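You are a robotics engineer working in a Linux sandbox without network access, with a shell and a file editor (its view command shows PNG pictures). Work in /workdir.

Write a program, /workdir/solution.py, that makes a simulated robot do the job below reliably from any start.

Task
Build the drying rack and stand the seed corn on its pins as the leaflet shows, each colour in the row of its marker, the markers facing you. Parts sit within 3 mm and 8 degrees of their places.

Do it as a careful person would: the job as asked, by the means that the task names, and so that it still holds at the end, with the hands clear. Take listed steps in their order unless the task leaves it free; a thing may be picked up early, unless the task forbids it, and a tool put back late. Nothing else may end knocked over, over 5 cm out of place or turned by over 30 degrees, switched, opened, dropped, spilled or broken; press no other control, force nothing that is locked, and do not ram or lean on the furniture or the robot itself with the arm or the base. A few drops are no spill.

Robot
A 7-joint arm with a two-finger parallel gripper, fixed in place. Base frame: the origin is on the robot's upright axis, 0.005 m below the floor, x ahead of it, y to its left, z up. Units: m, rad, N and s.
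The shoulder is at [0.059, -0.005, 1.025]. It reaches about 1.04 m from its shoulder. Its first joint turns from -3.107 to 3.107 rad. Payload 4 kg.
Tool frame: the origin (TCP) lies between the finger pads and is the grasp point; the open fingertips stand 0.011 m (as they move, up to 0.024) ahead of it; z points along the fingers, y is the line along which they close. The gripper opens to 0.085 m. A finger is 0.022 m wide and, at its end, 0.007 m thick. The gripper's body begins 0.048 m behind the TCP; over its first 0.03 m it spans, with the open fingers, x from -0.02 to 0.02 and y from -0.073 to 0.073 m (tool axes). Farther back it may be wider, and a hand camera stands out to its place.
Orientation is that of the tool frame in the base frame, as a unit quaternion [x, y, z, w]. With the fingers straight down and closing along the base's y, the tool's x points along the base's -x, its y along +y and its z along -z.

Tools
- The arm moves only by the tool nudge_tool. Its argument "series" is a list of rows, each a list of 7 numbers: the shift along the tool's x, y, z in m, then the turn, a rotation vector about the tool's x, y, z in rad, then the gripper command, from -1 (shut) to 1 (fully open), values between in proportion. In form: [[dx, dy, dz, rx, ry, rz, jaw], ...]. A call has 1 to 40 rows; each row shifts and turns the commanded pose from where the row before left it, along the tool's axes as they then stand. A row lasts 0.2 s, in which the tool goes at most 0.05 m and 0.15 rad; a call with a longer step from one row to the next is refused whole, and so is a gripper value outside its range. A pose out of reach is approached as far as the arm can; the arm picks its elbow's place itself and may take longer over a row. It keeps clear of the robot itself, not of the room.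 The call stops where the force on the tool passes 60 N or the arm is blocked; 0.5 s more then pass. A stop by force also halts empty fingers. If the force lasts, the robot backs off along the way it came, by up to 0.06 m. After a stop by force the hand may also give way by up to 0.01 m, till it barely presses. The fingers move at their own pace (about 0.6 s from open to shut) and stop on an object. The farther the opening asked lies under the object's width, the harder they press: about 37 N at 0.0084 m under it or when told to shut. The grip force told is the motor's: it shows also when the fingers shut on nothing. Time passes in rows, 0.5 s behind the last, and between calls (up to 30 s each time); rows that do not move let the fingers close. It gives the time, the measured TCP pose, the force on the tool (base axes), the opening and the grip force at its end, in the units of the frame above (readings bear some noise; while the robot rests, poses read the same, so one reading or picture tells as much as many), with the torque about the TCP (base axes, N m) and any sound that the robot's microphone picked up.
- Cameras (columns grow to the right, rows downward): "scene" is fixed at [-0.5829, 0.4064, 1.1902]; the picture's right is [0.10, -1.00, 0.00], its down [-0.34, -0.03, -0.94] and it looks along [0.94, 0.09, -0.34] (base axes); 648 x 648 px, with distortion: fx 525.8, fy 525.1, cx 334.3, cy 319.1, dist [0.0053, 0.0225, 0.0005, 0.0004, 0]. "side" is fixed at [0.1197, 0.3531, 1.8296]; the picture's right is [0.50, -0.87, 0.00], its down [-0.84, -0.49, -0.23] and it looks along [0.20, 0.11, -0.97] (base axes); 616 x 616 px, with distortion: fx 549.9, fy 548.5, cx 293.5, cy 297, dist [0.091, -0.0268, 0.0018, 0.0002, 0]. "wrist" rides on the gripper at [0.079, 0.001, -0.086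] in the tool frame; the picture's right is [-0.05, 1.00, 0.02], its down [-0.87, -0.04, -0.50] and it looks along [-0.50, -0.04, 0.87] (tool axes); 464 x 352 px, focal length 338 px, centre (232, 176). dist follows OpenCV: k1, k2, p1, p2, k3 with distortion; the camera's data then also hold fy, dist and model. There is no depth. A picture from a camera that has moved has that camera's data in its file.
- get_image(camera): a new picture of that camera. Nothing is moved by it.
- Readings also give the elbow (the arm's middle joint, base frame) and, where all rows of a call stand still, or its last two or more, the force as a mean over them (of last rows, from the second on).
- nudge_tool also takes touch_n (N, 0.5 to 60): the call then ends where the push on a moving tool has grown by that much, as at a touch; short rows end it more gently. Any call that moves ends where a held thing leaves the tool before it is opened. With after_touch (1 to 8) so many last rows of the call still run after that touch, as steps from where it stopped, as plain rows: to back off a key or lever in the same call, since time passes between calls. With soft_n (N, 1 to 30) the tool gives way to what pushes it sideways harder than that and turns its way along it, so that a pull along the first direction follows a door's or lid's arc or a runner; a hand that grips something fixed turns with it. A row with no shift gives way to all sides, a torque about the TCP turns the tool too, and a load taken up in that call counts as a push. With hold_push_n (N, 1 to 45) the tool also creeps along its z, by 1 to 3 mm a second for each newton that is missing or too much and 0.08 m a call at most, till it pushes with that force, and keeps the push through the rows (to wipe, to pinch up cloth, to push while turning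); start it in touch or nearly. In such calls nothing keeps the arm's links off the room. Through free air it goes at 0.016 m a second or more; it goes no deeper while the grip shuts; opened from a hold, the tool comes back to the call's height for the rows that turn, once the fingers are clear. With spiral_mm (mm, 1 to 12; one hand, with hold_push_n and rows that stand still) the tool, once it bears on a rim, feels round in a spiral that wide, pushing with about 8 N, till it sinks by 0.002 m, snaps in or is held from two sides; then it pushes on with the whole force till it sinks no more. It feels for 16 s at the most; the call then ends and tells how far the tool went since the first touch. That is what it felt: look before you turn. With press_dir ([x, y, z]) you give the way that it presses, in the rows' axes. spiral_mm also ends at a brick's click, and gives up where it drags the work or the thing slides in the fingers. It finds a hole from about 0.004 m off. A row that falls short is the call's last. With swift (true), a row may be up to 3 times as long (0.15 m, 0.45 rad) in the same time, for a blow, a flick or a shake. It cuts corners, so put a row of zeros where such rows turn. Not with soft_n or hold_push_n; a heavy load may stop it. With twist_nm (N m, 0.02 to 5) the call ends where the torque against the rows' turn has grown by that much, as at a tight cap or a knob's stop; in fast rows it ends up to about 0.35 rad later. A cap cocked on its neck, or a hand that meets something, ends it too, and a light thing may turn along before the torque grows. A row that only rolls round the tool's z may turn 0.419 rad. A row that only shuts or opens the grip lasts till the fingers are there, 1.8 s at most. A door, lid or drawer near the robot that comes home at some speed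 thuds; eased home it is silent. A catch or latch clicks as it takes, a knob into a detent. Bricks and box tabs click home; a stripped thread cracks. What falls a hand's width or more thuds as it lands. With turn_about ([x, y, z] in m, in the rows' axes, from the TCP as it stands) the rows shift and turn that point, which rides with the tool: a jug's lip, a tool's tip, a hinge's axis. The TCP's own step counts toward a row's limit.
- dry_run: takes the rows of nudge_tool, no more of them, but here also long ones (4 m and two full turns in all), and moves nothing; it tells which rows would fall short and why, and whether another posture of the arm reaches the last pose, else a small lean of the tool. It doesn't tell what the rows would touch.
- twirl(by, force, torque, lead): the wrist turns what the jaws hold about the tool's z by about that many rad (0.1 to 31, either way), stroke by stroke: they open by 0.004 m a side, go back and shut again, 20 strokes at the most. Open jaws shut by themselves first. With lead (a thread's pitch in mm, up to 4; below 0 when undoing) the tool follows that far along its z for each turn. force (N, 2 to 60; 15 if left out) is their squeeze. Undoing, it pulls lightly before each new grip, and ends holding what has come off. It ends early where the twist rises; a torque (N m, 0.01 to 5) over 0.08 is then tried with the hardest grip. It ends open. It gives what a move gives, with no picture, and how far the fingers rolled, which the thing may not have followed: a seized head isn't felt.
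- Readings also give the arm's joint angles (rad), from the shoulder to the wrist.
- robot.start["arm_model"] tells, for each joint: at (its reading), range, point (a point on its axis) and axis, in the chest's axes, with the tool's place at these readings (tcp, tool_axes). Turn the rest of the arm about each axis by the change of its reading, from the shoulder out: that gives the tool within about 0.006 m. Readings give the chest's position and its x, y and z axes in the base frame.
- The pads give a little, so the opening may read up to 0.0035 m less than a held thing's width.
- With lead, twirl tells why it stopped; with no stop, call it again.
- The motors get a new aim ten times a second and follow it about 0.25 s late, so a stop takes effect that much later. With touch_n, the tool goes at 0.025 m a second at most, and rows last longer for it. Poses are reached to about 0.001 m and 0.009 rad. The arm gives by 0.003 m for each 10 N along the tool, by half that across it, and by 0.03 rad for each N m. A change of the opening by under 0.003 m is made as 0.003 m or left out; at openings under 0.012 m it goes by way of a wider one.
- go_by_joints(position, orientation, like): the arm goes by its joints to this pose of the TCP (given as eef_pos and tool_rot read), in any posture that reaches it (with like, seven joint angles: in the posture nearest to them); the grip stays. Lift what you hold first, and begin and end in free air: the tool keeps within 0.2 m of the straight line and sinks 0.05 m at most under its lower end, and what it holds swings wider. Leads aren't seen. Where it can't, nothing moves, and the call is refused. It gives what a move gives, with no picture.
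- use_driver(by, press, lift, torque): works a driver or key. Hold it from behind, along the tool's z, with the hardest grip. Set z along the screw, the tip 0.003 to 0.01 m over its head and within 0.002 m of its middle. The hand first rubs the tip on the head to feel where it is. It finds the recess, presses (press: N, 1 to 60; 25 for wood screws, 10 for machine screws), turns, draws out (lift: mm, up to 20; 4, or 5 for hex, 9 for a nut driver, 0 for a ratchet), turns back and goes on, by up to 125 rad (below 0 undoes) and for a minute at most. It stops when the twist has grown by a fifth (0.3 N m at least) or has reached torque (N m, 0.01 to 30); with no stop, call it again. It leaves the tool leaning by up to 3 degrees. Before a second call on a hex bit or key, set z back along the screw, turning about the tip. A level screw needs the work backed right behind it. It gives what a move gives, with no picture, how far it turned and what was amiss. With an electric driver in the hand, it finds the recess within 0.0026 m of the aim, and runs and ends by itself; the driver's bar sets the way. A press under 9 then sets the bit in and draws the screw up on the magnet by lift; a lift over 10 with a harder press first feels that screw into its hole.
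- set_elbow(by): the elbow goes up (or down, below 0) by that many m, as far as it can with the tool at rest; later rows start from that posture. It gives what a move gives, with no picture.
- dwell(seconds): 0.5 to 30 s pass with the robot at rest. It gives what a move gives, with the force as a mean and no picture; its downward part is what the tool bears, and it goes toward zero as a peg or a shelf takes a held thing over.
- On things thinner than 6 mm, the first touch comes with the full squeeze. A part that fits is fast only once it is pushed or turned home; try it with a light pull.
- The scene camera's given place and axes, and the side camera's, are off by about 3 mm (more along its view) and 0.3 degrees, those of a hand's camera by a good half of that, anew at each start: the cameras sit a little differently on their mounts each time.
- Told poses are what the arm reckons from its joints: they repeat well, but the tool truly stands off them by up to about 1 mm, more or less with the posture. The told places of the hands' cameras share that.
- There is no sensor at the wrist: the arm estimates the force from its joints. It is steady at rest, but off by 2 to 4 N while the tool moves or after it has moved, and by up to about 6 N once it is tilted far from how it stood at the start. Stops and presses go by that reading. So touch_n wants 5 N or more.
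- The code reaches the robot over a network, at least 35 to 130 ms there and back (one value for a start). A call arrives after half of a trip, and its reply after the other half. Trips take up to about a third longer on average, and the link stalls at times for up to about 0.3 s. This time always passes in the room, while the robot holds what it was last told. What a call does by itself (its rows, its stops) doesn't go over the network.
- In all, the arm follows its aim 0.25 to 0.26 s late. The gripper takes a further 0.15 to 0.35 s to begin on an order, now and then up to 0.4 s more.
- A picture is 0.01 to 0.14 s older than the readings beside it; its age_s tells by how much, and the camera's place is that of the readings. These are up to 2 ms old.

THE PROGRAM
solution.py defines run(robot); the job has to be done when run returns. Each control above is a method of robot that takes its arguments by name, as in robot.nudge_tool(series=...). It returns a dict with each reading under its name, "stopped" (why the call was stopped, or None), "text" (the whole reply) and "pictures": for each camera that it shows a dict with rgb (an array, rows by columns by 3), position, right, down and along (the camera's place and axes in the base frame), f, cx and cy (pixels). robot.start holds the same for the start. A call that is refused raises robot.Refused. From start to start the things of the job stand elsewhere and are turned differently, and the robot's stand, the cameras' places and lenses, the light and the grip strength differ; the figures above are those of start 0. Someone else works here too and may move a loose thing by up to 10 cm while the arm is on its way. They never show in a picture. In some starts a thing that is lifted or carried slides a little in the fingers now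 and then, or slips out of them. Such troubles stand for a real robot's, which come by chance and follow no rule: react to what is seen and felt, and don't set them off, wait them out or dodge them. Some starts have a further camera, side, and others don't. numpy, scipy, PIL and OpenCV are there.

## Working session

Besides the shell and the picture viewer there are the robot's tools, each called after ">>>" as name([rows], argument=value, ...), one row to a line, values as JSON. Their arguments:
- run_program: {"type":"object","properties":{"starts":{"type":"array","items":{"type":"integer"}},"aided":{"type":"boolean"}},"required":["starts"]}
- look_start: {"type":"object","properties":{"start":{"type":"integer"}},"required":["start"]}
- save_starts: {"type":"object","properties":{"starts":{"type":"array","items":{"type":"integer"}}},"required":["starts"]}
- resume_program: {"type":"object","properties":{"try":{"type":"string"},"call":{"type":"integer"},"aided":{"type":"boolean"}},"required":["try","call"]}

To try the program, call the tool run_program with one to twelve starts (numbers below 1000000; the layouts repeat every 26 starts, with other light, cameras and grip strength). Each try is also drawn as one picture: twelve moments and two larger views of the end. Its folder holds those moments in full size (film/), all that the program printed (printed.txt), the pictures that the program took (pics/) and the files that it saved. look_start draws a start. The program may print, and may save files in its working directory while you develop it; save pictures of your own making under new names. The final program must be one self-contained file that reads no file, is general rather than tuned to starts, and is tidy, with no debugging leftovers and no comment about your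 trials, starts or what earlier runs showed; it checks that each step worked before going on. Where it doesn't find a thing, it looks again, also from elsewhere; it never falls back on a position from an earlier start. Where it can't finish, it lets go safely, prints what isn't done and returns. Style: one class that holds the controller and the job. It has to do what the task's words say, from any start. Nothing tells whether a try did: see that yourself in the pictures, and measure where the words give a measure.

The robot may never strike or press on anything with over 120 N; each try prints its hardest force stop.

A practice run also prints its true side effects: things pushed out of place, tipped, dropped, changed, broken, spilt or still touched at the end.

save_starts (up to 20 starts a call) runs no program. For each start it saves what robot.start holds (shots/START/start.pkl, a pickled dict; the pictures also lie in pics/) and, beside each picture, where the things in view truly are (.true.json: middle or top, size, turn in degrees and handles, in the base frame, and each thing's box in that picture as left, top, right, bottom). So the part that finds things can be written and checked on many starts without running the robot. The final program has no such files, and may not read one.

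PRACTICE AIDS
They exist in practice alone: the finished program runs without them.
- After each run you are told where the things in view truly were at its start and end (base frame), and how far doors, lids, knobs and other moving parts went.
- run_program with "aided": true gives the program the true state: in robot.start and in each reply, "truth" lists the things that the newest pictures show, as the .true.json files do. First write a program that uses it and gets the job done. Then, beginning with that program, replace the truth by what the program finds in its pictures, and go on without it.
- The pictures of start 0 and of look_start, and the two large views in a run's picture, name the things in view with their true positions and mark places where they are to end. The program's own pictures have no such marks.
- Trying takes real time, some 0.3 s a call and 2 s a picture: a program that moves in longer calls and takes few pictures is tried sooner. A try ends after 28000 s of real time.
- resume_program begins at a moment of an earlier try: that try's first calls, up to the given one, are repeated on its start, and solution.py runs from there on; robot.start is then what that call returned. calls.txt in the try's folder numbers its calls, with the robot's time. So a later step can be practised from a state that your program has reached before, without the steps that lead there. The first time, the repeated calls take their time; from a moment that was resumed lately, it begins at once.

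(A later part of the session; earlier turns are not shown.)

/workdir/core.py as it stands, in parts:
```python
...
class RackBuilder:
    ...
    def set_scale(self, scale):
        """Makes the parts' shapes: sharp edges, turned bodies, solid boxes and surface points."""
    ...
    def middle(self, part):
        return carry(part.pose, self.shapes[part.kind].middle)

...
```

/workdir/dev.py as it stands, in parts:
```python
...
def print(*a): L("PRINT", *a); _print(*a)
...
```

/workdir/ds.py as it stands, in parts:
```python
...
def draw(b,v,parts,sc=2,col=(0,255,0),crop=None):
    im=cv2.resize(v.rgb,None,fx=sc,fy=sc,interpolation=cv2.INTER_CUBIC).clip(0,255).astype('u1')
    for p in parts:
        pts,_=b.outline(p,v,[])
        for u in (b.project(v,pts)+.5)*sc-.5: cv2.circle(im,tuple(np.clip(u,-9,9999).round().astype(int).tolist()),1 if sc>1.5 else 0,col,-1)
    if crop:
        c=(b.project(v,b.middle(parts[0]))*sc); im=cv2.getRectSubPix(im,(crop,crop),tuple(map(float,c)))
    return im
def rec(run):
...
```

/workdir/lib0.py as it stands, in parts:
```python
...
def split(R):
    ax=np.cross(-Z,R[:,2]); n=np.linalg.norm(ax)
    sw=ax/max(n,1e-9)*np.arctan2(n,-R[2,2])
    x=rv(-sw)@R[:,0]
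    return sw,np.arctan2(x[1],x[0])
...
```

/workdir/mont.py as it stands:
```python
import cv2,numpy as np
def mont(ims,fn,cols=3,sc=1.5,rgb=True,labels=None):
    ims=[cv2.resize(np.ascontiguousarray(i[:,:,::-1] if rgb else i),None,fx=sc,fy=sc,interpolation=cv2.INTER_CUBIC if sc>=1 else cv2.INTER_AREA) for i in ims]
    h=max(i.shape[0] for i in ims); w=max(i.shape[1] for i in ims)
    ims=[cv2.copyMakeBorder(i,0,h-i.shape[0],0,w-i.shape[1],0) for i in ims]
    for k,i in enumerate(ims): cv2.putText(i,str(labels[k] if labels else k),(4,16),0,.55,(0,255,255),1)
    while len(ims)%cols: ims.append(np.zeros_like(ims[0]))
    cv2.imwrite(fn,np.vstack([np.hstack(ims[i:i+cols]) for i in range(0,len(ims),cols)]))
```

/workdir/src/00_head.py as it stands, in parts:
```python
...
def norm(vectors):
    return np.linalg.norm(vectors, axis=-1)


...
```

>>> run_program(starts=[26,27,28,29,30,31,32,33,34,35,36,37], aided=true)

```text
start 26: the program ran to its end; ended at 1981 s after 1269 calls; force stops 0; side effects: none; picture: runs/010_start26/film.png
truly, at the start (base frame, m): drying rack base middle [0.312, 0.536, 0.753], turned -129.0 degrees; stepped side middle [0.038, 0.8, 0.795], turned 139.0 degrees; stepped side middle [0.07, 0.773, 0.795], turned 139.0 degrees; pin rail middle [0.104, 0.754, 0.772], turned -136.0 degrees; blue name marker middle [0.438, 0.328, 0.777], turned -72.0 degrees; blue corn ear middle [0.627, 0.378, 0.798], turned -32.0 degrees; blue corn ear middle [0.526, 0.16, 0.79], turned 2.0 degrees; blue corn ear middle [0.445, 0.377, 0.798], turned 4.0 degrees; pin rail middle [0.134, 0.718, 0.772], turned -131.0 degrees; yellow name marker middle [0.507, 0.311, 0.777], turned 17.0 degrees; yellow corn ear middle [0.484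, 0.492, 0.76], turned 64.0 degrees; yellow corn ear middle [0.691, 0.262, 0.76], turned 169.0 degrees; yellow corn ear middle [0.49, 0.255, 0.798], turned -11.0 degrees; pin rail middle [0.174, 0.698, 0.772], turned -127.0 degrees; red name marker middle [0.597, 0.306, 0.777], turned 175.0 degrees; red corn ear middle [0.452, 0.204, 0.79], turned -19.0 degrees
truly, at the end (base frame, m): drying rack base middle [0.311, 0.535, 0.753], turned 155.0 degrees; stepped side middle [0.193, 0.589, 0.795], turned -25.0 degrees; stepped side middle [0.429, 0.48, 0.795], turned -25.0 degrees; pin rail middle [0.288, 0.484, 0.797], turned 155.0 degrees; blue name marker middle [0.204, 0.523, 0.819], turned 155.0 degrees; blue corn ear middle [0.315, 0.472, 0.84], turned 40.0 degrees; blue corn ear middle [0.371, 0.447, 0.84], turned 2.0 degrees; blue corn ear middle [0.26, 0.498, 0.84], turned 65.0 degrees; pin rail middle [0.311, 0.535, 0.82], turned 155.0 degrees; yellow name marker middle [0.227, 0.574, 0.842], turned 155.0 degrees; yellow corn ear middle [0.338, 0.523, 0.863], turned -172.0 degrees; yellow corn ear middle [0.395, 0.497, 0.863], turned -123.0 degrees; yellow corn ear middle [0.283, 0.549, 0.863], turned 50.0 degrees; pin rail middle [0.335, 0.585, 0.843], turned 155.0 degrees; red name marker middle [0.039, 0.655, 0.771], turned 120.0 degrees; red corn ear middle [0.362, 0.572, 0.886], turned -124.0 degrees
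Trying again: the red marker did not go home.
Trying again: the red marker did not go home.
Trying again: the red marker slipped out of the fingers.
Trying again: the red marker did not go home.
While putting a part back: the red marker slipped out of the fingers.
Trying again: the yellow marker did not go home.
Trying again: the yellow marker did not go home.
Trying again: the blue marker did not go home.
Trying again: the yellow ear did not go home.
Trying again: the yellow ear slipped out of the fingers.
Not in place: red marker

start 27: the program ran to its end; ended at 1054 s after 621 calls; force stops 0; side effects: none; picture: runs/010_start27/film.png
truly, at the start (base frame, m): drying rack base middle [0.445, 0.316, 0.757], turned -54.0 degrees; stepped side middle [0.172, 0.605, 0.799], turned 129.0 degrees; stepped side middle [0.199, 0.572, 0.799], turned 129.0 degrees; pin rail middle [0.232, 0.534, 0.775], turned -142.0 degrees; blue name marker middle [0.498, 0.095, 0.781], turned 13.0 degrees; blue corn ear middle [0.815, 0.187, 0.794], turned -165.0 degrees; blue corn ear middle [0.604, 0.013, 0.802], turned -115.0 degrees; blue corn ear middle [0.566, 0.126, 0.802], turned 115.0 degrees; pin rail middle [0.258, 0.495, 0.775], turned 41.0 degrees; yellow name marker middle [0.529, 0.038, 0.781], turned 130.0 degrees; yellow corn ear middle [0.612, 0.361, 0.794], turned -30.0 degrees; yellow corn ear middle [0.693, 0.122, 0.802], turned 6.0 degrees; yellow corn ear middle [0.63, 0.075, 0.802], turned 141.0 degrees; pin rail middle [0.281, 0.463, 0.775], turned -140.0 degrees; red name marker middle [0.8, 0.083, 0.773], turned -66.0 degrees; red corn ear middle [0.583, -0.086, 0.794], turned -171.0 degrees
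truly, at the end (base frame, m): drying rack base middle [0.445, 0.317, 0.757], turned -54.0 degrees; stepped side middle [0.523, 0.21, 0.799], turned -54.0 degrees; stepped side middle [0.369, 0.424, 0.799], turned -54.0 degrees; pin rail middle [0.4, 0.284, 0.801], turned 126.0 degrees; blue name marker middle [0.345, 0.36, 0.823], turned -54.0 degrees; blue corn ear middle [0.815, 0.187, 0.794], turned -165.0 degrees; blue corn ear middle [0.417, 0.259, 0.845], turned -134.0 degrees; blue corn ear middle [0.381, 0.309, 0.845], turned 172.0 degrees; pin rail middle [0.445, 0.317, 0.824], turned -54.0 degrees; yellow name marker middle [0.39, 0.393, 0.847], turned -54.0 degrees; yellow corn ear middle [0.499, 0.241, 0.868], turned -78.0 degrees; yellow corn ear middle [0.463, 0.291, 0.868], turned -28.0 degrees; yellow corn ear middle [0.428, 0.342, 0.868], turned 152.0 degrees; pin rail middle [0.492, 0.35, 0.847], turned 126.0 degrees; red name marker middle [0.437, 0.426, 0.87], turned -54.0 degrees; red corn ear middle [0.474, 0.375, 0.892], turned 36.0 degrees
Trying again: the blue ear is no longer where it was.
Trying again: the blue ear is no longer where it was.
Trying again: the blue ear is no longer where it was.
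Trying again: the blue ear is no longer where it was.
Trying again: the blue ear is no longer where it was.
Trying again: the blue ear is no longer where it was.
Trying again: the blue ear is no longer where it was.
Not in place: blue ear

start 28: the program ran to its end; ended at 1455 s after 892 calls; force stops 0; side effects: none; picture: runs/010_start28/film.png
truly, at the start (base frame, m): drying rack base middle [0.36, 0.476, 0.758], turned 83.0 degrees; stepped side middle [0.008, 0.715, 0.798], turned 145.0 degrees; stepped side middle [0.043, 0.695, 0.798], turned 145.0 degrees; pin rail middle [0.077, 0.678, 0.776], turned -127.0 degrees; red name marker middle [0.592, 0.22, 0.781], turned 71.0 degrees; red corn ear middle [0.675, 0.349, 0.801], turned 111.0 degrees; red corn ear middle [0.547, 0.399, 0.801], turned 35.0 degrees; red corn ear middle [0.745, 0.429, 0.794], turned -145.0 degrees; pin rail middle [0.115, 0.649, 0.776], turned -125.0 degrees; yellow name marker middle [0.56, 0.165, 0.773], turned -60.0 degrees; yellow corn ear middle [0.62, 0.51, 0.794], turned 58.0 degrees; yellow corn ear middle [0.594, 0.312, 0.801], turned -88.0 degrees; yellow corn ear middle [0.662, 0.258, 0.794], turned 17.0 degrees; pin rail middle [0.144, 0.625, 0.776], turned -125.0 degrees; blue name marker middle [0.453, 0.246, 0.773], turned 12.0 degrees; blue corn ear middle [0.683, 0.526, 0.764], turned -43.0 degrees
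truly, at the end (base frame, m): drying rack base middle [0.357, 0.482, 0.758], turned 149.0 degrees; stepped side middle [0.249, 0.546, 0.798], turned -31.0 degrees; stepped side middle [0.467, 0.418, 0.798], turned -31.0 degrees; pin rail middle [0.33, 0.436, 0.8], turned 149.0 degrees; red name marker middle [0.252, 0.482, 0.822], turned -25.0 degrees; red corn ear middle [0.355, 0.421, 0.842], turned 154.0 degrees; red corn ear middle [0.304, 0.452, 0.842], turned 97.0 degrees; red corn ear middle [0.407, 0.389, 0.842], turned -88.0 degrees; pin rail middle [0.358, 0.482, 0.822], turned 150.0 degrees; yellow name marker middle [0.281, 0.528, 0.844], turned 150.0 degrees; yellow corn ear middle [0.436, 0.436, 0.865], turned 134.0 degrees; yellow corn ear middle [0.332, 0.497, 0.865], turned -26.0 degrees; yellow corn ear middle [0.384, 0.467, 0.865], turned 19.0 degrees; pin rail middle [0.386, 0.529, 0.845], turned 149.0 degrees; blue name marker middle [0.309, 0.574, 0.867], turned 149.0 degrees; blue corn ear middle [0.181, 0.528, 0.764], turned 146.0 degrees
Trying again: the red marker did not go home.
Trying again: the red marker did not go home.
Trying again: the red marker did not go home.
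Trying again: the red marker did not go home.
Trying again: the blue ear slipped out of the fingers.
Trying again: no blue ear is within reach.
Trying again: no blue ear is within reach.
Trying again: no blue ear is within reach.
Trying again: no blue ear is within reach.
Trying again: no blue ear is within reach.
Not in place: blue ear

start 29: the program ran to its end; ended at 2217 s after 1286 calls; force stops 0; side effects: none; picture: runs/010_start29/film.png
truly, at the start (base frame, m): drying rack base middle [0.418, 0.443, 0.749], turned -53.0 degrees; stepped side middle [0.161, 0.733, 0.791], turned 125.0 degrees; stepped side middle [0.185, 0.699, 0.791], turned 125.0 degrees; pin rail middle [0.216, 0.658, 0.767], turned -142.0 degrees; blue name marker middle [0.423, 0.194, 0.773], turned -41.0 degrees; blue corn ear middle [0.692, 0.312, 0.786], turned -149.0 degrees; blue corn ear middle [0.623, 0.158, 0.794], turned -98.0 degrees; blue corn ear middle [0.464, 0.242, 0.794], turned -147.0 degrees; pin rail middle [0.238, 0.629, 0.767], turned 37.0 degrees; yellow name marker middle [0.429, 0.113, 0.765], turned 109.0 degrees; yellow corn ear middle [0.631, 0.402, 0.786], turned 138.0 degrees; yellow corn ear middle [0.684, 0.118, 0.786], turned 144.0 degrees; yellow corn ear middle [0.701, 0.193, 0.794], turned 119.0 degrees; pin rail middle [0.258, 0.594, 0.767], turned -145.0 degrees; red name marker middle [0.569, 0.037, 0.765], turned -40.0 degrees; red corn ear middle [0.511, 0.149, 0.794], turned -171.0 degrees
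truly, at the end (base frame, m): drying rack base middle [0.418, 0.443, 0.749], turned -53.0 degrees; stepped side middle [0.338, 0.549, 0.791], turned -53.0 degrees; stepped side middle [0.498, 0.338, 0.791], turned -53.0 degrees; pin rail middle [0.463, 0.477, 0.84], turned 127.0 degrees; blue name marker middle [0.316, 0.484, 0.816], turned 131.0 degrees; blue corn ear middle [0.43, 0.336, 0.837], turned -130.0 degrees; blue corn ear middle [0.354, 0.435, 0.837], turned -53.0 degrees; blue corn ear middle [0.392, 0.384, 0.837], turned 169.0 degrees; pin rail middle [0.418, 0.444, 0.816], turned -53.0 degrees; yellow name marker middle [0.361, 0.518, 0.839], turned -52.0 degrees; yellow corn ear middle [0.437, 0.419, 0.861], turned -131.0 degrees; yellow corn ear middle [0.399, 0.469, 0.861], turned 56.0 degrees; yellow corn ear middle [0.475, 0.369, 0.861], turned -150.0 degrees; pin rail middle [0.373, 0.41, 0.793], turned 127.0 degrees; red name marker middle [0.407, 0.552, 0.863], turned -48.0 degrees; red corn ear middle [0.519, 0.403, 0.884], turned -127.0 degrees
Trying again: the red ear did not go home.
Trying again: the red ear did not go home.
Trying again: the red ear did not go home.
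Trying again: the red ear did not go home.
Trying again: the red ear did not go home.
Trying again: the red ear did not go home.
Trying again: the red ear did not go home.
Trying again: the red ear did not go home.
Trying again: the red ear slipped out of the fingers.
Trying again: the yellow ear did not go home.
Trying again: the yellow ear did not go home.
The rack is built and filled.

start 30: the program ran to its end; ended at 1379 s after 848 calls; force stops 0; side effects: none; picture: runs/010_start30/film.png
truly, at the start (base frame, m): drying rack base middle [0.383, 0.358, 0.752], turned -141.0 degrees; stepped side middle [0.14, 0.671, 0.793], turned 121.0 degrees; stepped side middle [0.161, 0.635, 0.793], turned 121.0 degrees; pin rail middle [0.178, 0.587, 0.77], turned -152.0 degrees; red name marker middle [0.697, 0.096, 0.768], turned -88.0 degrees; red corn ear middle [0.644, 0.091, 0.796], turned -178.0 degrees; red corn ear middle [0.552, 0.199, 0.796], turned -72.0 degrees; red corn ear middle [0.408, 0.061, 0.789], turned -124.0 degrees; pin rail middle [0.199, 0.562, 0.77], turned -153.0 degrees; yellow name marker middle [0.618, 0.032, 0.768], turned 112.0 degrees; yellow corn ear middle [0.561, 0.298, 0.789], turned -68.0 degrees; yellow corn ear middle [0.533, 0.089, 0.796], turned 100.0 degrees; yellow corn ear middle [0.764, 0.167, 0.789], turned 128.0 degrees; pin rail middle [0.23, 0.533, 0.77], turned -156.0 degrees; blue name marker middle [0.427, 0.11, 0.775], turned 129.0 degrees; blue corn ear middle [0.666, 0.2, 0.796], turned 46.0 degrees
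truly, at the end (base frame, m): drying rack base middle [0.369, 0.365, 0.752], turned -42.0 degrees; stepped side middle [0.272, 0.451, 0.793], turned -42.0 degrees; stepped side middle [0.466, 0.28, 0.793], turned -42.0 degrees; pin rail middle [0.406, 0.407, 0.841], turned 138.0 degrees; red name marker middle [0.263, 0.385, 0.817], turned -41.0 degrees; red corn ear middle [0.309, 0.344, 0.838], turned -117.0 degrees; red corn ear middle [0.401, 0.263, 0.838], turned -31.0 degrees; red corn ear middle [0.355, 0.304, 0.838], turned -130.0 degrees; pin rail middle [0.369, 0.366, 0.818], turned 139.0 degrees; yellow name marker middle [0.3, 0.427, 0.84], turned -41.0 degrees; yellow corn ear middle [0.345, 0.386, 0.861], turned -8.0 degrees; yellow corn ear middle [0.391, 0.346, 0.861], turned 146.0 degrees; yellow corn ear middle [0.438, 0.305, 0.861], turned -176.0 degrees; pin rail middle [0.332, 0.324, 0.795], turned 138.0 degrees; blue name marker middle [0.337, 0.468, 0.863], turned 135.0 degrees; blue corn ear middle [0.429, 0.388, 0.884], turned 47.0 degrees
Trying again: the blue ear did not go home.
Trying again: the red ear did not go home.
The rack is built and filled.

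start 31: the program ran to its end; ended at 2798 s after 1899 calls; force stops 0; side effects: none; picture: runs/010_start31/film.png
truly, at the start (base frame, m): drying rack base middle [0.262, 0.541, 0.741], turned 63.0 degrees; stepped side middle [-0.052, 0.755, 0.781], turned 136.0 degrees; stepped side middle [-0.024, 0.727, 0.781], turned 136.0 degrees; pin rail middle [-0.001, 0.707, 0.759], turned -135.0 degrees; red name marker middle [0.408, 0.261, 0.756], turned -54.0 degrees; red corn ear middle [0.635, 0.357, 0.777], turned 65.0 degrees; red corn ear middle [0.501, 0.456, 0.784], turned -98.0 degrees; red corn ear middle [0.564, 0.384, 0.784], turned -101.0 degrees; pin rail middle [0.033, 0.675, 0.759], turned -137.0 degrees; yellow name marker middle [0.559, 0.248, 0.756], turned -5.0 degrees; yellow corn ear middle [0.516, 0.575, 0.777], turned -93.0 degrees; yellow corn ear middle [0.474, 0.354, 0.784], turned 138.0 degrees; yellow corn ear middle [0.501, 0.21, 0.777], turned 78.0 degrees; pin rail middle [0.07, 0.655, 0.759], turned -140.0 degrees; blue name marker middle [0.398, 0.33, 0.764], turned 10.0 degrees; blue corn ear middle [0.593, 0.461, 0.784], turned -170.0 degrees
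truly, at the end (base frame, m): drying rack base middle [0.265, 0.521, 0.741], turned 153.0 degrees; stepped side middle [0.153, 0.577, 0.781], turned -27.0 degrees; stepped side middle [0.377, 0.464, 0.781], turned -27.0 degrees; pin rail middle [0.241, 0.473, 0.783], turned 153.0 degrees; red name marker middle [0.161, 0.513, 0.804], turned 153.0 degrees; red corn ear middle [0.321, 0.433, 0.825], turned 58.0 degrees; red corn ear middle [0.268, 0.46, 0.825], turned -42.0 degrees; red corn ear middle [0.215, 0.486, 0.825], turned 102.0 degrees; pin rail middle [0.289, 0.569, 0.827], turned 153.0 degrees; yellow name marker middle [0.156, 0.674, 0.744], turned 171.0 degrees; yellow corn ear middle [0.516, 0.575, 0.777], turned -93.0 degrees; yellow corn ear middle [0.292, 0.508, 0.847], turned -134.0 degrees; yellow corn ear middle [0.345, 0.48, 0.847], turned 116.0 degrees; pin rail middle [0.265, 0.521, 0.805], turned 153.0 degrees; blue name marker middle [0.21, 0.609, 0.849], turned -27.0 degrees; blue corn ear middle [0.316, 0.556, 0.869], turned -26.0 degrees
Trying again: the blue marker did not go home.
Trying again: the blue marker did not go home.
Trying again: the blue marker did not go home.
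Trying again: the blue marker did not go home.
Trying again: the yellow ear did not go home.
Trying again: the yellow marker did not go home.
Trying again: no yellow marker is within reach.
Trying again: no yellow marker is within reach.
Trying again: no yellow marker is within reach.
Trying again: the yellow ear did not go home.
Trying again: the yellow ear did not go home.
Trying again: the yellow ear did not go home.
Trying again: the yellow ear did not go home.
Trying again: the yellow ear did not go home.
Trying again: the yellow ear did not go home.
Trying again: the red ear did not go home.
Trying again: the red ear did not go home.
Trying again: the red marker did not go home.
Trying again: the red ear did not go home.
Trying again: the red marker did not go home.
Not in place: yellow marker, yellow ear

start 32: the program ran to its end; ended at 1878 s after 1196 calls; force stops 0; side effects: none; picture: runs/010_start32/film.png
truly, at the start (base frame, m): drying rack base middle [0.408, 0.399, 0.752], turned 45.0 degrees; stepped side middle [0.217, 0.652, 0.792], turned 131.0 degrees; stepped side middle [0.243, 0.622, 0.792], turned 131.0 degrees; pin rail middle [0.275, 0.6, 0.769], turned -137.0 degrees; red name marker middle [0.688, 0.031, 0.774], turned 83.0 degrees; red corn ear middle [0.831, 0.142, 0.787], turned -122.0 degrees; red corn ear middle [0.635, 0.24, 0.795], turned 80.0 degrees; red corn ear middle [0.523, 0.076, 0.787], turned 94.0 degrees; pin rail middle [0.296, 0.56, 0.769], turned -139.0 degrees; yellow name marker middle [0.711, 0.116, 0.774], turned -74.0 degrees; yellow corn ear middle [0.63, 0.389, 0.787], turned -16.0 degrees; yellow corn ear middle [0.7, 0.192, 0.795], turned -49.0 degrees; yellow corn ear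 middle [0.85, 0.227, 0.787], turned -70.0 degrees; pin rail middle [0.325, 0.536, 0.769], turned -141.0 degrees; blue name marker middle [0.551, 0.137, 0.774], turned 171.0 degrees; blue corn ear middle [0.772, 0.266, 0.787], turned 119.0 degrees
truly, at the end (base frame, m): drying rack base middle [0.433, 0.364, 0.752], turned 140.0 degrees; stepped side middle [0.338, 0.445, 0.792], turned -40.0 degrees; stepped side middle [0.528, 0.282, 0.792], turned -40.0 degrees; pin rail middle [0.398, 0.322, 0.793], turned 139.0 degrees; red name marker middle [0.33, 0.38, 0.815], turned -41.0 degrees; red corn ear middle [0.466, 0.263, 0.836], turned -32.0 degrees; red corn ear middle [0.375, 0.342, 0.836], turned 140.0 degrees; red corn ear middle [0.421, 0.303, 0.836], turned 109.0 degrees; pin rail middle [0.468, 0.404, 0.838], turned 139.0 degrees; yellow name marker middle [0.366, 0.421, 0.838], turned 135.0 degrees; yellow corn ear middle [0.455, 0.344, 0.858], turned -7.0 degrees; yellow corn ear middle [0.411, 0.382, 0.858], turned 8.0 degrees; yellow corn ear middle [0.5, 0.304, 0.858], turned 5.0 degrees; pin rail middle [0.433, 0.363, 0.816], turned 139.0 degrees; blue name marker middle [0.401, 0.463, 0.86], turned 143.0 degrees; blue corn ear middle [0.535, 0.345, 0.88], turned -135.0 degrees
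Trying again: the red marker did not go home.
Trying again: the yellow ear did not go home.
Trying again: the yellow ear did not go home.
Trying again: the yellow ear did not go home.
Trying again: the yellow ear did not go home.
Trying again: the red ear did not go home.
The rack is built and filled.

start 33: the program did not end by itself; ended at 99 s after 57 calls; force stops 0; side effects: none; picture: runs/010_start33/film.png
truly, at the start (base frame, m): drying rack base middle [0.469, 0.342, 0.749], turned 29.0 degrees; stepped side middle [0.327, 0.652, 0.792], turned 107.0 degrees; stepped side middle [0.34, 0.611, 0.792], turned 107.0 degrees; pin rail middle [0.353, 0.569, 0.768], turned -163.0 degrees; blue name marker middle [0.528, 0.052, 0.774], turned -122.0 degrees; blue corn ear middle [0.737, 0.062, 0.795], turned -86.0 degrees; blue corn ear middle [0.815, 0.04, 0.795], turned 80.0 degrees; blue corn ear middle [0.585, 0.105, 0.795], turned 150.0 degrees; pin rail middle [0.371, 0.536, 0.768], turned -162.0 degrees; yellow name marker middle [0.646, 0.062, 0.774], turned 103.0 degrees; yellow corn ear middle [0.667, 0.229, 0.788], turned -6.0 degrees; yellow corn ear middle [0.7, -0.065, 0.788], turned 30.0 degrees; yellow corn ear middle [0.618, -0.003, 0.795], turned -17.0 degrees; pin rail middle [0.386, 0.491, 0.768], turned -160.0 degrees; red name marker middle [0.664, -0.121, 0.749], turned -148.0 degrees; red corn ear middle [0.506, 0.009, 0.788], turned 150.0 degrees
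truly, at the end (base frame, m): drying rack base middle [0.469, 0.342, 0.749], turned 29.0 degrees; stepped side middle [0.327, 0.652, 0.792], turned 107.0 degrees; stepped side middle [0.34, 0.611, 0.792], turned 107.0 degrees; pin rail middle [0.353, 0.569, 0.768], turned -163.0 degrees; blue name marker middle [0.528, 0.052, 0.774], turned -122.0 degrees; blue corn ear middle [0.737, 0.062, 0.795], turned -86.0 degrees; blue corn ear middle [0.815, 0.04, 0.795], turned 80.0 degrees; blue corn ear middle [0.585, 0.105, 0.795], turned 150.0 degrees; pin rail middle [0.371, 0.536, 0.768], turned -162.0 degrees; yellow name marker middle [0.646, 0.062, 0.774], turned 103.0 degrees; yellow corn ear middle [0.667, 0.229, 0.788], turned -6.0 degrees; yellow corn ear middle [0.7, -0.065, 0.788], turned 30.0 degrees; yellow corn ear middle [0.618, -0.003, 0.795], turned -17.0 degrees; pin rail middle [0.386, 0.491, 0.768], turned -160.0 degrees; red name marker middle [0.664, -0.121, 0.749], turned -148.0 degrees; red corn ear middle [0.506, 0.009, 0.788], turned 150.0 degrees

start 34: the program ran to its end; ended at 2031 s after 1278 calls; force stops 0; side effects: none; picture: runs/010_start34/film.png
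truly, at the start (base frame, m): drying rack base middle [0.328, 0.465, 0.742], turned -41.0 degrees; stepped side middle [0.052, 0.724, 0.785], turned 139.0 degrees; stepped side middle [0.084, 0.696, 0.785], turned 139.0 degrees; pin rail middle [0.126, 0.665, 0.761], turned 51.0 degrees; red name marker middle [0.426, 0.102, 0.758], turned 117.0 degrees; red corn ear middle [0.649, 0.094, 0.748], turned 30.0 degrees; red corn ear middle [0.465, 0.318, 0.78], turned -56.0 degrees; red corn ear middle [0.661, 0.231, 0.788], turned 88.0 degrees; pin rail middle [0.15, 0.638, 0.761], turned 49.0 degrees; yellow name marker middle [0.483, 0.106, 0.766], turned 39.0 degrees; yellow corn ear middle [0.578, 0.389, 0.78], turned -120.0 degrees; yellow corn ear middle [0.587, 0.18, 0.788], turned -94.0 degrees; yellow corn ear middle [0.55, 0.011, 0.748], turned -122.0 degrees; pin rail middle [0.176, 0.607, 0.761], turned -128.0 degrees; blue name marker middle [0.415, 0.186, 0.766], turned -10.0 degrees; blue corn ear middle [0.627, 0.358, 0.78], turned -134.0 degrees
truly, at the end (base frame, m): drying rack base middle [0.328, 0.466, 0.742], turned -41.0 degrees; stepped side middle [0.43, 0.377, 0.785], turned -41.0 degrees; stepped side middle [0.226, 0.554, 0.785], turned -41.0 degrees; pin rail middle [0.328, 0.466, 0.811], turned -41.0 degrees; red name marker middle [0.218, 0.484, 0.81], turned -41.0 degrees; red corn ear middle [0.362, 0.357, 0.832], turned -132.0 degrees; red corn ear middle [0.267, 0.442, 0.832], turned -8.0 degrees; red corn ear middle [0.314, 0.4, 0.832], turned 122.0 degrees; pin rail middle [0.365, 0.509, 0.835], turned -41.0 degrees; yellow name marker middle [0.255, 0.529, 0.834], turned 139.0 degrees; yellow corn ear middle [0.353,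 0.446, 0.856], turned -118.0 degrees; yellow corn ear middle [0.304, 0.487, 0.856], turned -44.0 degrees; yellow corn ear middle [0.346, 0.419, 0.766], turned -135.0 degrees; pin rail middle [0.29, 0.421, 0.787], turned 139.0 degrees; blue name marker middle [0.293, 0.572, 0.858], turned -41.0 degrees; blue corn ear middle [0.389, 0.488, 0.88], turned 64.0 degrees
Trying again: the side did not go home.
Trying again: the blue marker did not go home.
Trying again: the blue ear did not go home.
Trying again: the blue marker did not go home.
Trying again: the blue marker did not go home.
Trying again: the blue ear did not go home.
Trying again: the blue marker did not go home.
Trying again: the yellow ear did not go home.
Trying again: the yellow ear did not go home.
While putting a part back: the arm did not get to its goal.
Trying again: no yellow ear is within reach.
Trying again: no yellow ear is within reach.
Not in place: yellow ear

start 35: the program ran to its end; ended at 1685 s after 1062 calls; force stops 0; side effects: none; picture: runs/010_start35/film.png
truly, at the start (base frame, m): drying rack base middle [0.304, 0.453, 0.749], turned 59.0 degrees; stepped side middle [-0.043, 0.686, 0.792], turned 138.0 degrees; stepped side middle [-0.012, 0.658, 0.792], turned 138.0 degrees; pin rail middle [0.022, 0.641, 0.768], turned -138.0 degrees; red name marker middle [0.645, 0.157, 0.749], turned 57.0 degrees; red corn ear middle [0.653, 0.306, 0.795], turned 122.0 degrees; red corn ear middle [0.506, 0.356, 0.795], turned 37.0 degrees; red corn ear middle [0.42, 0.18, 0.787], turned -146.0 degrees; pin rail middle [0.053, 0.6, 0.768], turned -132.0 degrees; yellow name marker middle [0.474, 0.155, 0.765], turned -151.0 degrees; yellow corn ear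 middle [0.558, 0.484, 0.787], turned -155.0 degrees; yellow corn ear middle [0.53, 0.211, 0.795], turned 32.0 degrees; yellow corn ear middle [0.549, 0.12, 0.787], turned 75.0 degrees; pin rail middle [0.09, 0.576, 0.768], turned -128.0 degrees; blue name marker middle [0.431, 0.24, 0.773], turned 67.0 degrees; blue corn ear middle [0.572, 0.363, 0.795], turned -82.0 degrees
truly, at the end (base frame, m): drying rack base middle [0.259, 0.396, 0.749], turned 154.0 degrees; stepped side middle [0.139, 0.453, 0.792], turned -26.0 degrees; stepped side middle [0.378, 0.337, 0.792], turned -26.0 degrees; pin rail middle [0.234, 0.344, 0.794], turned 154.0 degrees; red name marker middle [0.148, 0.385, 0.817], turned 150.0 degrees; red corn ear middle [0.262, 0.329, 0.838], turned 109.0 degrees; red corn ear middle [0.324, 0.324, 0.803], turned -23.0 degrees; red corn ear middle [0.205, 0.357, 0.838], turned -83.0 degrees; pin rail middle [0.259, 0.395, 0.817], turned 154.0 degrees; yellow name marker middle [0.174, 0.436, 0.84], turned 152.0 degrees; yellow corn ear middle [0.344, 0.353, 0.862], turned -154.0 degrees; yellow corn ear middle [0.231, 0.409, 0.862], turned 94.0 degrees; yellow corn ear middle [0.287, 0.38, 0.862], turned -148.0 degrees; pin rail middle [0.284, 0.446, 0.841], turned 154.0 degrees; blue name marker middle [0.199, 0.488, 0.864], turned -27.0 degrees; blue corn ear middle [0.311, 0.432, 0.886], turned -79.0 degrees
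Trying again: the blue ear did not go home.
Trying again: the red ear did not go home.
Trying again: the rack is no longer where it was.
Trying again: no red ear is within reach.
Trying again: no red ear is within reach.
Trying again: the arm did not get to its goal.
Not in place: red ear

start 36: the program ran to its end; ended at 962 s after 587 calls; force stops 0; side effects: none; picture: runs/010_start36/film.png
truly, at the start (base frame, m): drying rack base middle [0.347, 0.513, 0.745], turned -30.0 degrees; stepped side middle [0.056, 0.759, 0.785], turned 135.0 degrees; stepped side middle [0.084, 0.73, 0.785], turned 135.0 degrees; pin rail middle [0.111, 0.688, 0.762], turned 32.0 degrees; red name marker middle [0.477, 0.102, 0.76], turned -170.0 degrees; red corn ear middle [0.727, 0.31, 0.781], turned 55.0 degrees; red corn ear middle [0.507, 0.364, 0.788], turned 31.0 degrees; red corn ear middle [0.503, 0.253, 0.788], turned 78.0 degrees; pin rail middle [0.037, 0.791, 0.755], turned 46.0 degrees; yellow name marker middle [0.446, 0.208, 0.768], turned 126.0 degrees; yellow corn ear middle [0.576, 0.457, 0.781], turned -16.0 degrees; yellow corn ear middle [0.411, 0.159, 0.781], turned 99.0 degrees; yellow corn ear middle [0.613, 0.241, 0.788], turned 31.0 degrees; pin rail middle [0.168, 0.638, 0.762], turned -134.0 degrees; blue name marker middle [0.366, 0.224, 0.76], turned 78.0 degrees; blue corn ear middle [0.677, 0.358, 0.781], turned 7.0 degrees
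truly, at the end (base frame, m): drying rack base middle [0.347, 0.514, 0.745], turned -30.0 degrees; stepped side middle [0.237, 0.577, 0.785], turned -30.0 degrees; stepped side middle [0.458, 0.45, 0.785], turned -30.0 degrees; pin rail middle [0.347, 0.514, 0.81], turned 150.0 degrees; red name marker middle [0.243, 0.511, 0.809], turned 150.0 degrees; red corn ear middle [0.398, 0.453, 0.787], turned 148.0 degrees; red corn ear middle [0.347, 0.451, 0.83], turned 135.0 degrees; red corn ear middle [0.295, 0.481, 0.83], turned 137.0 degrees; pin rail middle [0.037, 0.791, 0.755], turned 46.0 degrees; yellow name marker middle [0.269, 0.559, 0.832], turned -30.0 degrees; yellow corn ear middle [0.426, 0.469, 0.853], turned 45.0 degrees; yellow corn ear middle [0.374, 0.5, 0.853], turned 100.0 degrees; yellow corn ear middle [0.321, 0.53, 0.853], turned 30.0 degrees; pin rail middle [0.321, 0.466, 0.787], turned 150.0 degrees; blue name marker middle [0.366, 0.224, 0.76], turned 78.0 degrees; blue corn ear middle [0.677, 0.358, 0.781], turned 7.0 degrees
Trying again: no rail is within reach.
Trying again: no rail is within reach.
Trying again: no rail is within reach.
Trying again: no rail is within reach.
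Trying again: no rail is within reach.
Trying again: no rail is within reach.
Trying again: no rail is within reach.
Trying again: no red ear is within reach.
Trying again: no red ear is within reach.
Trying again: the arm did not get to its goal.
Not in place: rail, blue marker, blue ear, blue ear, blue ear, red ear

start 37: the program ran to its end; ended at 1469 s after 915 calls; force stops 0; side effects: none; picture: runs/010_start37/film.png
truly, at the start (base frame, m): drying rack base middle [0.35, 0.531, 0.751], turned -40.0 degrees; stepped side middle [0.011, 0.725, 0.794], turned 147.0 degrees; stepped side middle [0.047, 0.702, 0.794], turned 147.0 degrees; pin rail middle [0.09, 0.675, 0.77], turned 56.0 degrees; blue name marker middle [0.446, 0.31, 0.775], turned 8.0 degrees; blue corn ear middle [0.682, 0.497, 0.789], turned -102.0 degrees; blue corn ear middle [0.722, 0.348, 0.789], turned -13.0 degrees; blue corn ear middle [0.52, 0.367, 0.797], turned 17.0 degrees; pin rail middle [0.126, 0.653, 0.77], turned -122.0 degrees; yellow name marker middle [0.594, 0.406, 0.775], turned 86.0 degrees; yellow corn ear middle [0.664, 0.605, 0.789], turned 40.0 degrees; yellow corn ear middle [0.608, 0.353, 0.797], turned -135.0 degrees; yellow corn ear middle [0.654, 0.316, 0.797], turned -28.0 degrees; pin rail middle [0.157, 0.632, 0.77], turned -123.0 degrees; red name marker middle [0.649, 0.226, 0.767], turned -161.0 degrees; red corn ear middle [0.734, 0.401, 0.797], turned 112.0 degrees
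truly, at the end (base frame, m): drying rack base middle [0.35, 0.531, 0.751], turned -40.0 degrees; stepped side middle [0.248, 0.619, 0.794], turned -40.0 degrees; stepped side middle [0.453, 0.444, 0.794], turned -40.0 degrees; pin rail middle [0.313, 0.487, 0.796], turned -40.0 degrees; blue name marker middle [0.241, 0.55, 0.819], turned -41.0 degrees; blue corn ear middle [0.386, 0.425, 0.841], turned -39.0 degrees; blue corn ear middle [0.338, 0.467, 0.841], turned 20.0 degrees; blue corn ear middle [0.29, 0.508, 0.841], turned 65.0 degrees; pin rail middle [0.35, 0.531, 0.82], turned 140.0 degrees; yellow name marker middle [0.277, 0.594, 0.843], turned 140.0 degrees; yellow corn ear middle [0.423, 0.469, 0.865], turned 73.0 degrees; yellow corn ear middle [0.326, 0.552, 0.865], turned -86.0 degrees; yellow corn ear middle [0.374, 0.51, 0.865], turned 50.0 degrees; pin rail middle [0.388, 0.576, 0.844], turned 140.0 degrees; red name marker middle [0.316, 0.637, 0.867], turned -40.0 degrees; red corn ear middle [0.462, 0.513, 0.889], turned 160.0 degrees
Trying again: the side did not go home.
Trying again: no yellow marker is within reach.
Trying again: the yellow marker did not go home.
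The rack is built and filled.
```

```bash
cd /workdir; tail -3 runs/010_start33/log.txt; cat runs/010_start33/printed.txt | tail -5; dmesg 2>/dev/null | tail -3; cat > stat.py <<'E'
import sys,glob,re
for r in sorted(glob.glob('runs/%s_*'%sys.argv[1])):
    o=r[-7:]
    for l in open(r+'/log.txt'):
        if '=== FILL' in l:
            w=l.split(); o+=' |'+w[4]+w[w.index('try')-1][0]
        elif 'lower short' in l: o+=' %d'%round(float(l.split()[4]))
        elif 'NOT SEATED' in l: o+=' NS'
        elif 'PRINT' in l: o+=' '+('slip' if 'slipped' in l else 'gone' if 'no longer' in l else 'reach' if 'reach' in l else '!')
        elif 'real' in l: o+='  '+l.strip()
    print(o)
E
mv stat.py stats.py; python3 stats.py 010
```

```text
57 99s hunt s#4 side wood 2 v9-22 ['0.82', '0.81'] 
57 99s hunt s#5 rail wood 3 v9-22 ['0.89', '0.89', '0.89'] 
57 99s hunt s#6 marker red 1 v9-22 ['0.84L'] 
start26 1 |0s -1 NS |0s NS 0 |1s -1 NS |1s NS 0 |2r 0 |3r 1 |4r 1 |5m 4 4 4 4 5 5 ! 2 |5m 7 28 9 30 31 31 ! 7 |5m slip |5m 2 |5m 2 |5m 0 |5m 9 30 10 15 16 16 ! slip NS |4r NS 1 |6m 3 3 4 24 25 24 ! 1 |6m 4 10 11 11 12 12 ! 3 |6m 1 |7m 6 7 7 28 28 29 ! -2 |7m 1 |8e 1 |9e 2 |10e 1 |11e 6 26 6 28 28 28 ! 7 |11e 1 |12e -1 |13e slip |13e 1 |14e 0 |15e 6 1 |16e 1 !  1264 1981s real 2175 cpu 116
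start27 |0s 0 |1s 5 -2 |2r 0 |3r 1 |4r 2 |5m -2 |6m 0 |7m 2 |8e 1 |9e 0 |10e 2 |11e -2 |12e -2 |13e 2 |14e 2 |15e -1 |16e gone |16e gone |16e gone |16e gone |16e gone |16e gone |16e gone !  621 1054s real 1181 cpu 93
start28 |0s 6 7 8 1 |1s 0 |2r 1 |3r 1 |4r 1 |5m 2 |6m 2 |7m 3 3 3 5 27 7 ! 4 |7m 4 5 5 26 7 27 ! 3 |7m 3 4 4 24 23 6 ! 2 |7m 3 4 5 32 31 31 ! 7 |7m 2 |8e -1 |9e 0 |10e -2 |10e slip |10e reach |10e reach |10e reach |10e reach |10e reach |11e 1 |12e 1 |13e 1 |14e 1 |15e 1 |16e 2 !  891 1455s real 1681 cpu 104
start29 |0s 5 -1 |1s 0 |2r 1 |3r 0 |4r 1 |5m 2 |6m 2 |7m 0 |8e 4 3 4 5 5 6 ! 3 NS |5m NS 4 2 |8e 3 4 6 8 7 7 ! 5 NS |5m NS 1 |8e 3 4 5 27 7 7 ! 4 |8e 2 |9e 3 4 4 4 28 7 ! 6 |9e 3 4 5 27 7 29 ! 6 NS |7m NS 2 |9e 5 4 4 5 6 6 ! 4 |9e 3 4 6 28 6 28 ! 6 NS |6m |9e 3 4 4 5 6 6 ! 3 |9e slip |9e 2 |10e -3 |10e -3 |11e 8 8 8 29 29 8 ! 7 |11e 3 4 5 26 29 9 ! 6 |11e 2 |12e 2 |13e -2 |14e 2 |15e 1 |16e 0 !  1286 2216s real 2663 cpu 156
start30 |0s -1 |1s 4 5 6 2 NS |1s NS 6 0 |2r 1 |3r 0 |4r 0 |5m 1 |6m 5 3 3 3 2 |7m 0 |8e 3 4 5 5 5 4 ! 4 |8e 4 4 4 0 |9e 0 |10e 2 |11e 2 |12e -1 |13e -3 |14e 15 15 14 12 12 10 ! 0 |14e 0 |15e -3 |16e 24 23 23 23 24 2 !  848 1379s real 1613 cpu 100
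start31 |0s 5 6 7 -2 |1s 0 |2r 0 |3r 0 NS |3r NS -2 |4r 1 |5m 3 5 12 31 31 31 ! 8 |5m 3 4 9 29 29 30 ! 7 |5m 3 4 5 26 7 7 ! 4 |5m 8 28 9 30 30 30 ! 10 |5m 2 |6m 0 |7m 1 |8e 1 |9e 2 |10e 1 |11e 8 9 34 34 34 34 ! 4 NS |6m NS 27 28 30 11 6 7 ! 19 |6m reach |6m reach |6m reach |11e 28 29 10 30 30 31 ! 8 |11e 30 30 10 31 31 31 ! 9 |11e 31 31 11 31 32 31 ! 8 |11e 30 30 11 31 31 30 ! 8 |11e 30 30 11 31 32 31 ! 8 |11e 28 28 27 28 27 27 ! 5 |12e 0 |13e 1 |14e 4 4 5 26 26 26 ! 6 |14e 0 |15e 3 6 6 6 6 29 ! 2 NS |7m NS 3 3 24 8 9 9 ! 7 |7m NS 1 |15e 2 3 23 4 3 23 ! 0 NS |7m NS 3 3 3 4 5 4 ! 3 |7m NS 2 |15e -1 |16e 1 !  1883 2798s real 3397 cpu 171
start32 |0s -2 |1s 7 0 |2r -1 |3r 2 |4r 2 |5m 0 |6m 2 |7m 3 4 10 30 31 30 ! 9 NS |5m NS 0 |7m 3 |7m 1 |7m 0 |8e 0 |9e 1 |10e 0 |11e 5 6 6 7 8 6 ! 7 NS NS |5m NS -1 |7m NS 2 |11e 2 |12e 0 |13e 3 4 4 5 5 4 ! 2 NS NS |5m NS 0 |7m NS 0 |13e 3 4 5 5 5 5 ! 3 NS |5m NS 0 |13e 3 4 5 5 4 5 ! 3 |13e 2 |14e 0 |15e 1 |16e 3 4 4 5 5 4 ! 3 |16e 2 !  1196 1878s real 2312 cpu 112
start33
start34 |0s 6 8 10 3 8 6 ! -1 |0s 1 |1s 2 |2r 1 |3r 0 |4r 1 |5m 4 4 4 4 4 4 ! 0 |5m 2 |6m 2 |7m 1 |8e 1 |9e 7 34 33 35 33 33 ! 11 NS |5m NS 7 8 8 30 30 10 ! 7 |5m NS 5 6 8 29 9 31 ! 7 |5m NS 1 |9e 4 3 3 3 4 4 ! 2 NS |5m NS 8 8 9 30 30 9 ! 8 |5m NS 0 |9e 1 |10e 1 |11e 4 4 5 6 12 8 ! 7 |11e -1 |12e 1 |13e 4 4 4 5 4 5 ! ! NS |6m NS 2 |13e reach NS |6m |13e reach |14e -2 |15e -2 |16e -4 !  1269 2031s real 2357 cpu 122
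start35 -2 |0s 2 |1s -1 |2r 2 |3r 1 |4r 1 |5m 2 |6m 1 |7m -1 |7m 1 |7m 2 |8e 2 3 3 25 26 4 ! 2 |8e 3 2 |9e 1 |10e -3 |10e 2 |11e 0 |12e 2 |13e 0 |14e 0 |15e 25 25 24 25 13 7 ! 1 NS NS |7m gone 0 |7m |14e |15e 2 |16e 26 7 7 -4 NS |16e reach |16e reach |16e ! !  1051 1685s real 1839 cpu 124
start36 |0s 6 5 7 -3 |1s 6 0 |2r 2 |3r 1 |4r reach |4r reach |4r reach |4r reach |4r reach |4r reach |4r reach |6m -2 |7m 0 |11e 0 |12e 0 |13e -2 |14e -2 |15e -1 |16e -5 NS |16e reach |16e reach |16e ! !  578 961s real 1070 cpu 82
start37 |0s 1 NS |0s NS 7 6 6 1 |1s 6 6 6 7 12 5 ! 2 |1s 4 5 6 6 2 |2r 1 |3r 1 |4r 1 |5m 2 |6m 4 5 26 25 25 2 NS |6m reach |6m 7 7 6 7 27 6 ! 4 |6m 2 |7m 2 |8e 2 |9e 0 |10e -2 |11e 0 |12e 1 |13e 1 |14e 0 |15e 2 |16e 1 !  909 1469s real 1603 cpu 99
```

```bash
cd /workdir && cat > seg.sh <<'E'
#!/bin/bash
# seg.sh RUN "FILL 11 .* try 1" [lines]
grep -A${3:-30} -m1 "=== $2" runs/$1/log.txt | grep -v "force on the tool changed" | cut -c1-${4:-150}
E
chmod +x seg.sh; ./seg.sh 010_start31 "FILL 11 .* try 1" 30 | grep -v "insert rail"; ./seg.sh 010_start31 "FILL 5 .* try 1" 24| grep -v "insert rail"; ./seg.sh 010_start34 "FILL 9 .* try 1" 16
```

```text
746 1154s === FILL 11 yellow ear try 1 s#43
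751 1161s pick s#44 yellow ear [474.4 354.1 738.3 | yaw -20.55 tilt 0.04] cost 0.0 gap 34/10 lean 0/0 strain 0.0/0.0 [ 0.  0. 55.]
755 1169s   f#323 pick yellow ear v184 0.86 d [-0.4 -0.   0.2] [ 0. -0. -0.] TRUE[-0.1  0.1 -1.4] t0
760 1178s   held w 29.1 32.8
763 1184s   f#324 see_hold yellow ear v185 0.73 d [0.8 0.6 2.7] [ 0.3 -0.7  0. ] TRUE[ 1.5 -1.   1.1] t0
763 1184s   f#325 see_hold yellow ear v185 0.83 d [3.7 2.4 8.6] [-0.3  0.1  0. ] TRUE[ 4.9 -1.   7. ] t0
763 1184s   f#326 track_rack base v185 0.76 d [-0.2 -0.1  0.3] [-0.  -0.   0.1] TRUE[ 0.1 -0.  -1.4] t0
766 1189s   lower short 8.4 xy [0.5 1.2] F [0.3, 2.0, 0.3] JAM
768 1191s   f#328 see_hold yellow ear v186 0.82 d [-0.  -0.3  0.4] [-0.2 -0.7 -0. ] TRUE[ 5.1 -0.8  7.6] t1
768 1191s   f#329 see_hold yellow ear v186 0.82 d [-0.6 -0.7  1.2] [ 0.8 -2.2 -0. ] TRUE[ 4.3 -0.8  8.4] t1
768 1191s   f#330 track_rack base v186 0.73 d [-0.7 -0.7  0.1] [ 0.   0.  -0.2] TRUE[-0.8 -0.2 -1.2] t0
771 1196s   lower short 9.0 xy [1.2 1.4] F [1.0, 0.6, 0.8] JAM
773 1197s   f#332 see_hold yellow ear v187 0.76 d [-0.   0.  -0.1] [ 0.2 -0.6 -0. ] TRUE[ 4.8 -0.8  7.4] t1
773 1197s   f#333 see_hold yellow ear v187 0.73 d [-1.6 -1.1  0.4] [ 2.2 -3.5 -0.1] TRUE[ 2.9 -0.8  7.9] t1
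773 1197s   f#334 track_rack base v187 0.59 d [ 0.6 -0.2 -0.1] [-0.   0.   0.1] TRUE[-0.4 -0.7 -1.3] t0
776 1201s   lower short 34.4 xy [0.7 0.4] F [-1.9, -1.7, 3.9] JAM
778 1202s   f#336 see_hold yellow ear v188 0.76 d [-0.3 -0.1  0. ] [ 0.2 -0.4 -0. ] TRUE[ 4.5 -0.3  6.8] t1
778 1202s   f#337 see_hold yellow ear v188 0.75 d [-1.9 -1.3 -0. ] [ 1.9 -3.1 -0.1] TRUE[ 2.5 -0.3  6.7] t1
778 1202s   f#338 track_rack base v188 0.69 d [0.2 0.2 0.1] [-0.  0. -0.] TRUE[-0.1 -0.7 -1.2] t0
781 1205s   lower short 34.4 xy [-0.8  0.5] F [-1.5, -0.4, 3.9] JAM
783 1206s   f#340 see_hold yellow ear v189 0.79 d [-0.4 -0.4 -0.1] [ 0.2 -0.8 -0. ] TRUE[ 4.2 -0.2  7.8] t1
783 1206s   f#341 see_hold yellow ear v189 0.79 d [-4.  -2.7  1.5] [ 5.6 -8.4 -0.2] TRUE[-0.1 -0.2  9.4] t1
783 1206s   f#342 track_rack base v189 0.68 d [ 0.3  0.2 -0.2] [-0.   0.  -0.1] TRUE[ 0.2 -0.6 -1.4] t0
342 552s === FILL 5 blue marker try 1 s#23
347 558s pick s#24 blue marker [398.4 329.7 740.4 | yaw 9.85 tilt 0.17] cost 0.0 gap 30/10 lean 0/0 strain 0.0/0.0 [ 0.  0. 51.]
351 565s   f#102 pick blue marker v100 0.82 d [ 0.4 -0.1 -0.2] [ 0.  -0.   0.7] TRUE[ 0.6 -0.5 -0.3] t0
356 572s   held w 7.3 33.3
359 577s   f#103 see_hold blue marker v101 0.71 d [ 0.6 -0.8  0.8] [ 1.6  2.6 -0.1] TRUE[1.8 0.3 0.5] t0
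359 577s   f#104 see_hold blue marker v101 0.71 d [ 3.4 -2.2  6.7] [ 1.5  3.  -0.1] TRUE[4.9 0.2 6.4] t0
359 577s   f#105 track_rack base v101 0.85 d [-0.4 -0.3  0.2] [ 0. -0.  0.] TRUE[ 0.3 -0.8 -1.4] t0
362 583s   lower short 2.7 xy [-0.1 -0.3] F [-1.4, -1.1, 3.2] JAM
364 584s   f#107 see_hold blue marker v102 0.71 d [ 0.9 -0.5  1.7] [ 0.1  0.1 -0. ] TRUE[ 3.4 -0.1  3.1] t3
364 584s   f#108 see_hold blue marker v102 0.75 d [ 2.8 -1.5  6.5] [ 0.2  0.3 -0. ] TRUE[ 5.5 -0.2  7.8] t3
364 584s   f#109 track_rack base v102 0.84 d [ 0.4  0.  -0.1] [ 0. -0.  0.] TRUE[ 0.6 -0.6 -1.5] t0
367 590s   lower short 4.7 xy [ 0.4 -0.2] F [-0.6, -0.7, 0.9] JAM
369 591s   f#111 see_hold blue marker v103 0.71 d [ 0.4 -0.1  1. ] [0.2 0.1 0. ] TRUE[3.5 0.  3.8] t3
369 591s   f#112 see_hold blue marker v103 0.75 d [ 2.6 -1.2  6.6] [-0.1  0.2  0. ] TRUE[6.  0.1 9.4] t3
369 591s   f#113 track_rack base v103 0.86 d [-0.3  0.2 -0.2] [ 0. -0. -0.] TRUE[ 0.3 -0.5 -1.6] t0
372 596s   lower short 11.5 xy [0.1 0.4] F [-0.9, -2.2, 0.1] JAM
374 597s   f#115 see_hold blue marker v104 0.74 d [ 0.  -0.1 -0.1] [ 0.   0.1 -0. ] TRUE[5.6 0.2 9.1] t3
374 597s   f#116 see_hold blue marker v104 0.74 d [ 0.6 -0.4  1.4] [-0.   0.1 -0. ] TRUE[ 6.3  0.2 10.5] t3
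374 597s   f#117 track_rack base v104 0.86 d [ 0.3 -0.2  0.3] [ 0.  -0.  -0.1] TRUE[ 0.7 -0.5 -1.3] t0
437 746s === FILL 9 blue ear try 1 s#31
442 754s pick s#32 blue ear [626.5 358.2 731.5 | yaw -29.85 tilt 0.17] cost 0.0 gap 28/22 lean 0/0 strain 0.0/0.0 [ 0.  0. 58.]
446 761s   f#170 pick blue ear v108 0.79 d [-0.9  0.6  0.1] [-0. -0. -0.] TRUE[-1.7 -0.1 -0.9] t0
451 770s   held w 30.8 31.2
454 778s   f#171 see_hold blue ear v109 0.74 d [-0.4 -0.1  1.1] [-0.3 -0.  -0. ] TRUE[-0.9  0.3 -0.5] t0
454 778s   f#172 see_hold blue ear v109 0.81 d [ 0.1 -0.2  6.9] [0.3 4.1 0. ] TRUE[-1.3  0.3  5.3] t0
454 778s   f#173 track_rack base v109 0.87 d [ 0.6 -0.5  0.3] [-0.  -0.   0.1] TRUE[ 0.4  0.3 -0.7] t0
454 778s   f#174 insert rail v109 0.91 d [-0.   0.4 -0. ] [ 0.  0. -0.] TRUE[ 0.3 -0.2 -0. ] t0
457 783s   lower short 6.9 xy [-0.6 -0.4] F [-0.8, -2.3, 0.7] JAM
459 784s   f#175 see_hold blue ear v110 0.72 d [ 0.7 -0.2 -0.4] [-0.4 -0.6 -0. ] TRUE[-1.4  0.7  4.8] t4
459 784s   f#176 see_hold blue ear v110 0.81 d [ 1.1 -0.2  3.9] [0.9 4.4 0.1] TRUE[-1.9  0.6  9.1] t4
459 784s   f#177 track_rack base v110 0.83 d [ 1.1 -0.7 -0.8] [ 0.   0.  -0.1] TRUE[-0.8  0.8 -1.4] t0
459 784s   f#178 insert rail v110 0.92 d [-0.2  0.  -0. ] [ 0. -0.  0.] TRUE[-0.6 -0.6 -0.8] t0
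462 788s   lower short 33.5 xy [-0.5  1.3] F [1.5, -0.6, 0.0] JAM
464 789s   f#179 see_hold blue ear v111 0.67 d [ 0.1 -0.1 -0.1] [-0.1  0.4 -0. ] TRUE[-1.9 -0.2 10.1] t8
```

```bash
cd /workdir && export OMP_NUM_THREADS=1 && cat >> ds.py <<'E'
def at(b,s,after=True):
    """load the state of a fit snap; gives its group"""
    b.__dict__.update(pickle.loads(s['state'])); b.set_scale(b.scale); G=[b.parts[k] for k in s['group']]
    if after:
        for g,a in zip(G,s['after']): g.pose=a
    return G
def truth_of(b,v,p):
    T=[t for t in v.truth or [] if p.kind in t['name']]
    t=min(T,key=lambda t:norm(t['centre']-b.middle(p)),default=None)
    return t if t and norm(t['centre']-b.middle(p))<.03 else None
E
cat > t.py <<'E'
from ds import *
ims=[]
for r,k in (('31',324),('31',103),('34',171)):
    b,V,S=rec('runs/010_start'+r); v=V[S[k]['views'][0]]
    G=at(b,S[k],False); ims.append(draw(b,v,G,3,crop=600))
    G=at(b,S[k+1]); ims.append(draw(b,v,G,3,crop=600))
mont(ims[::2]+ims[1::2],'v/a.png',3,1)
E
python3 t.py
```

```text
(no output)
```

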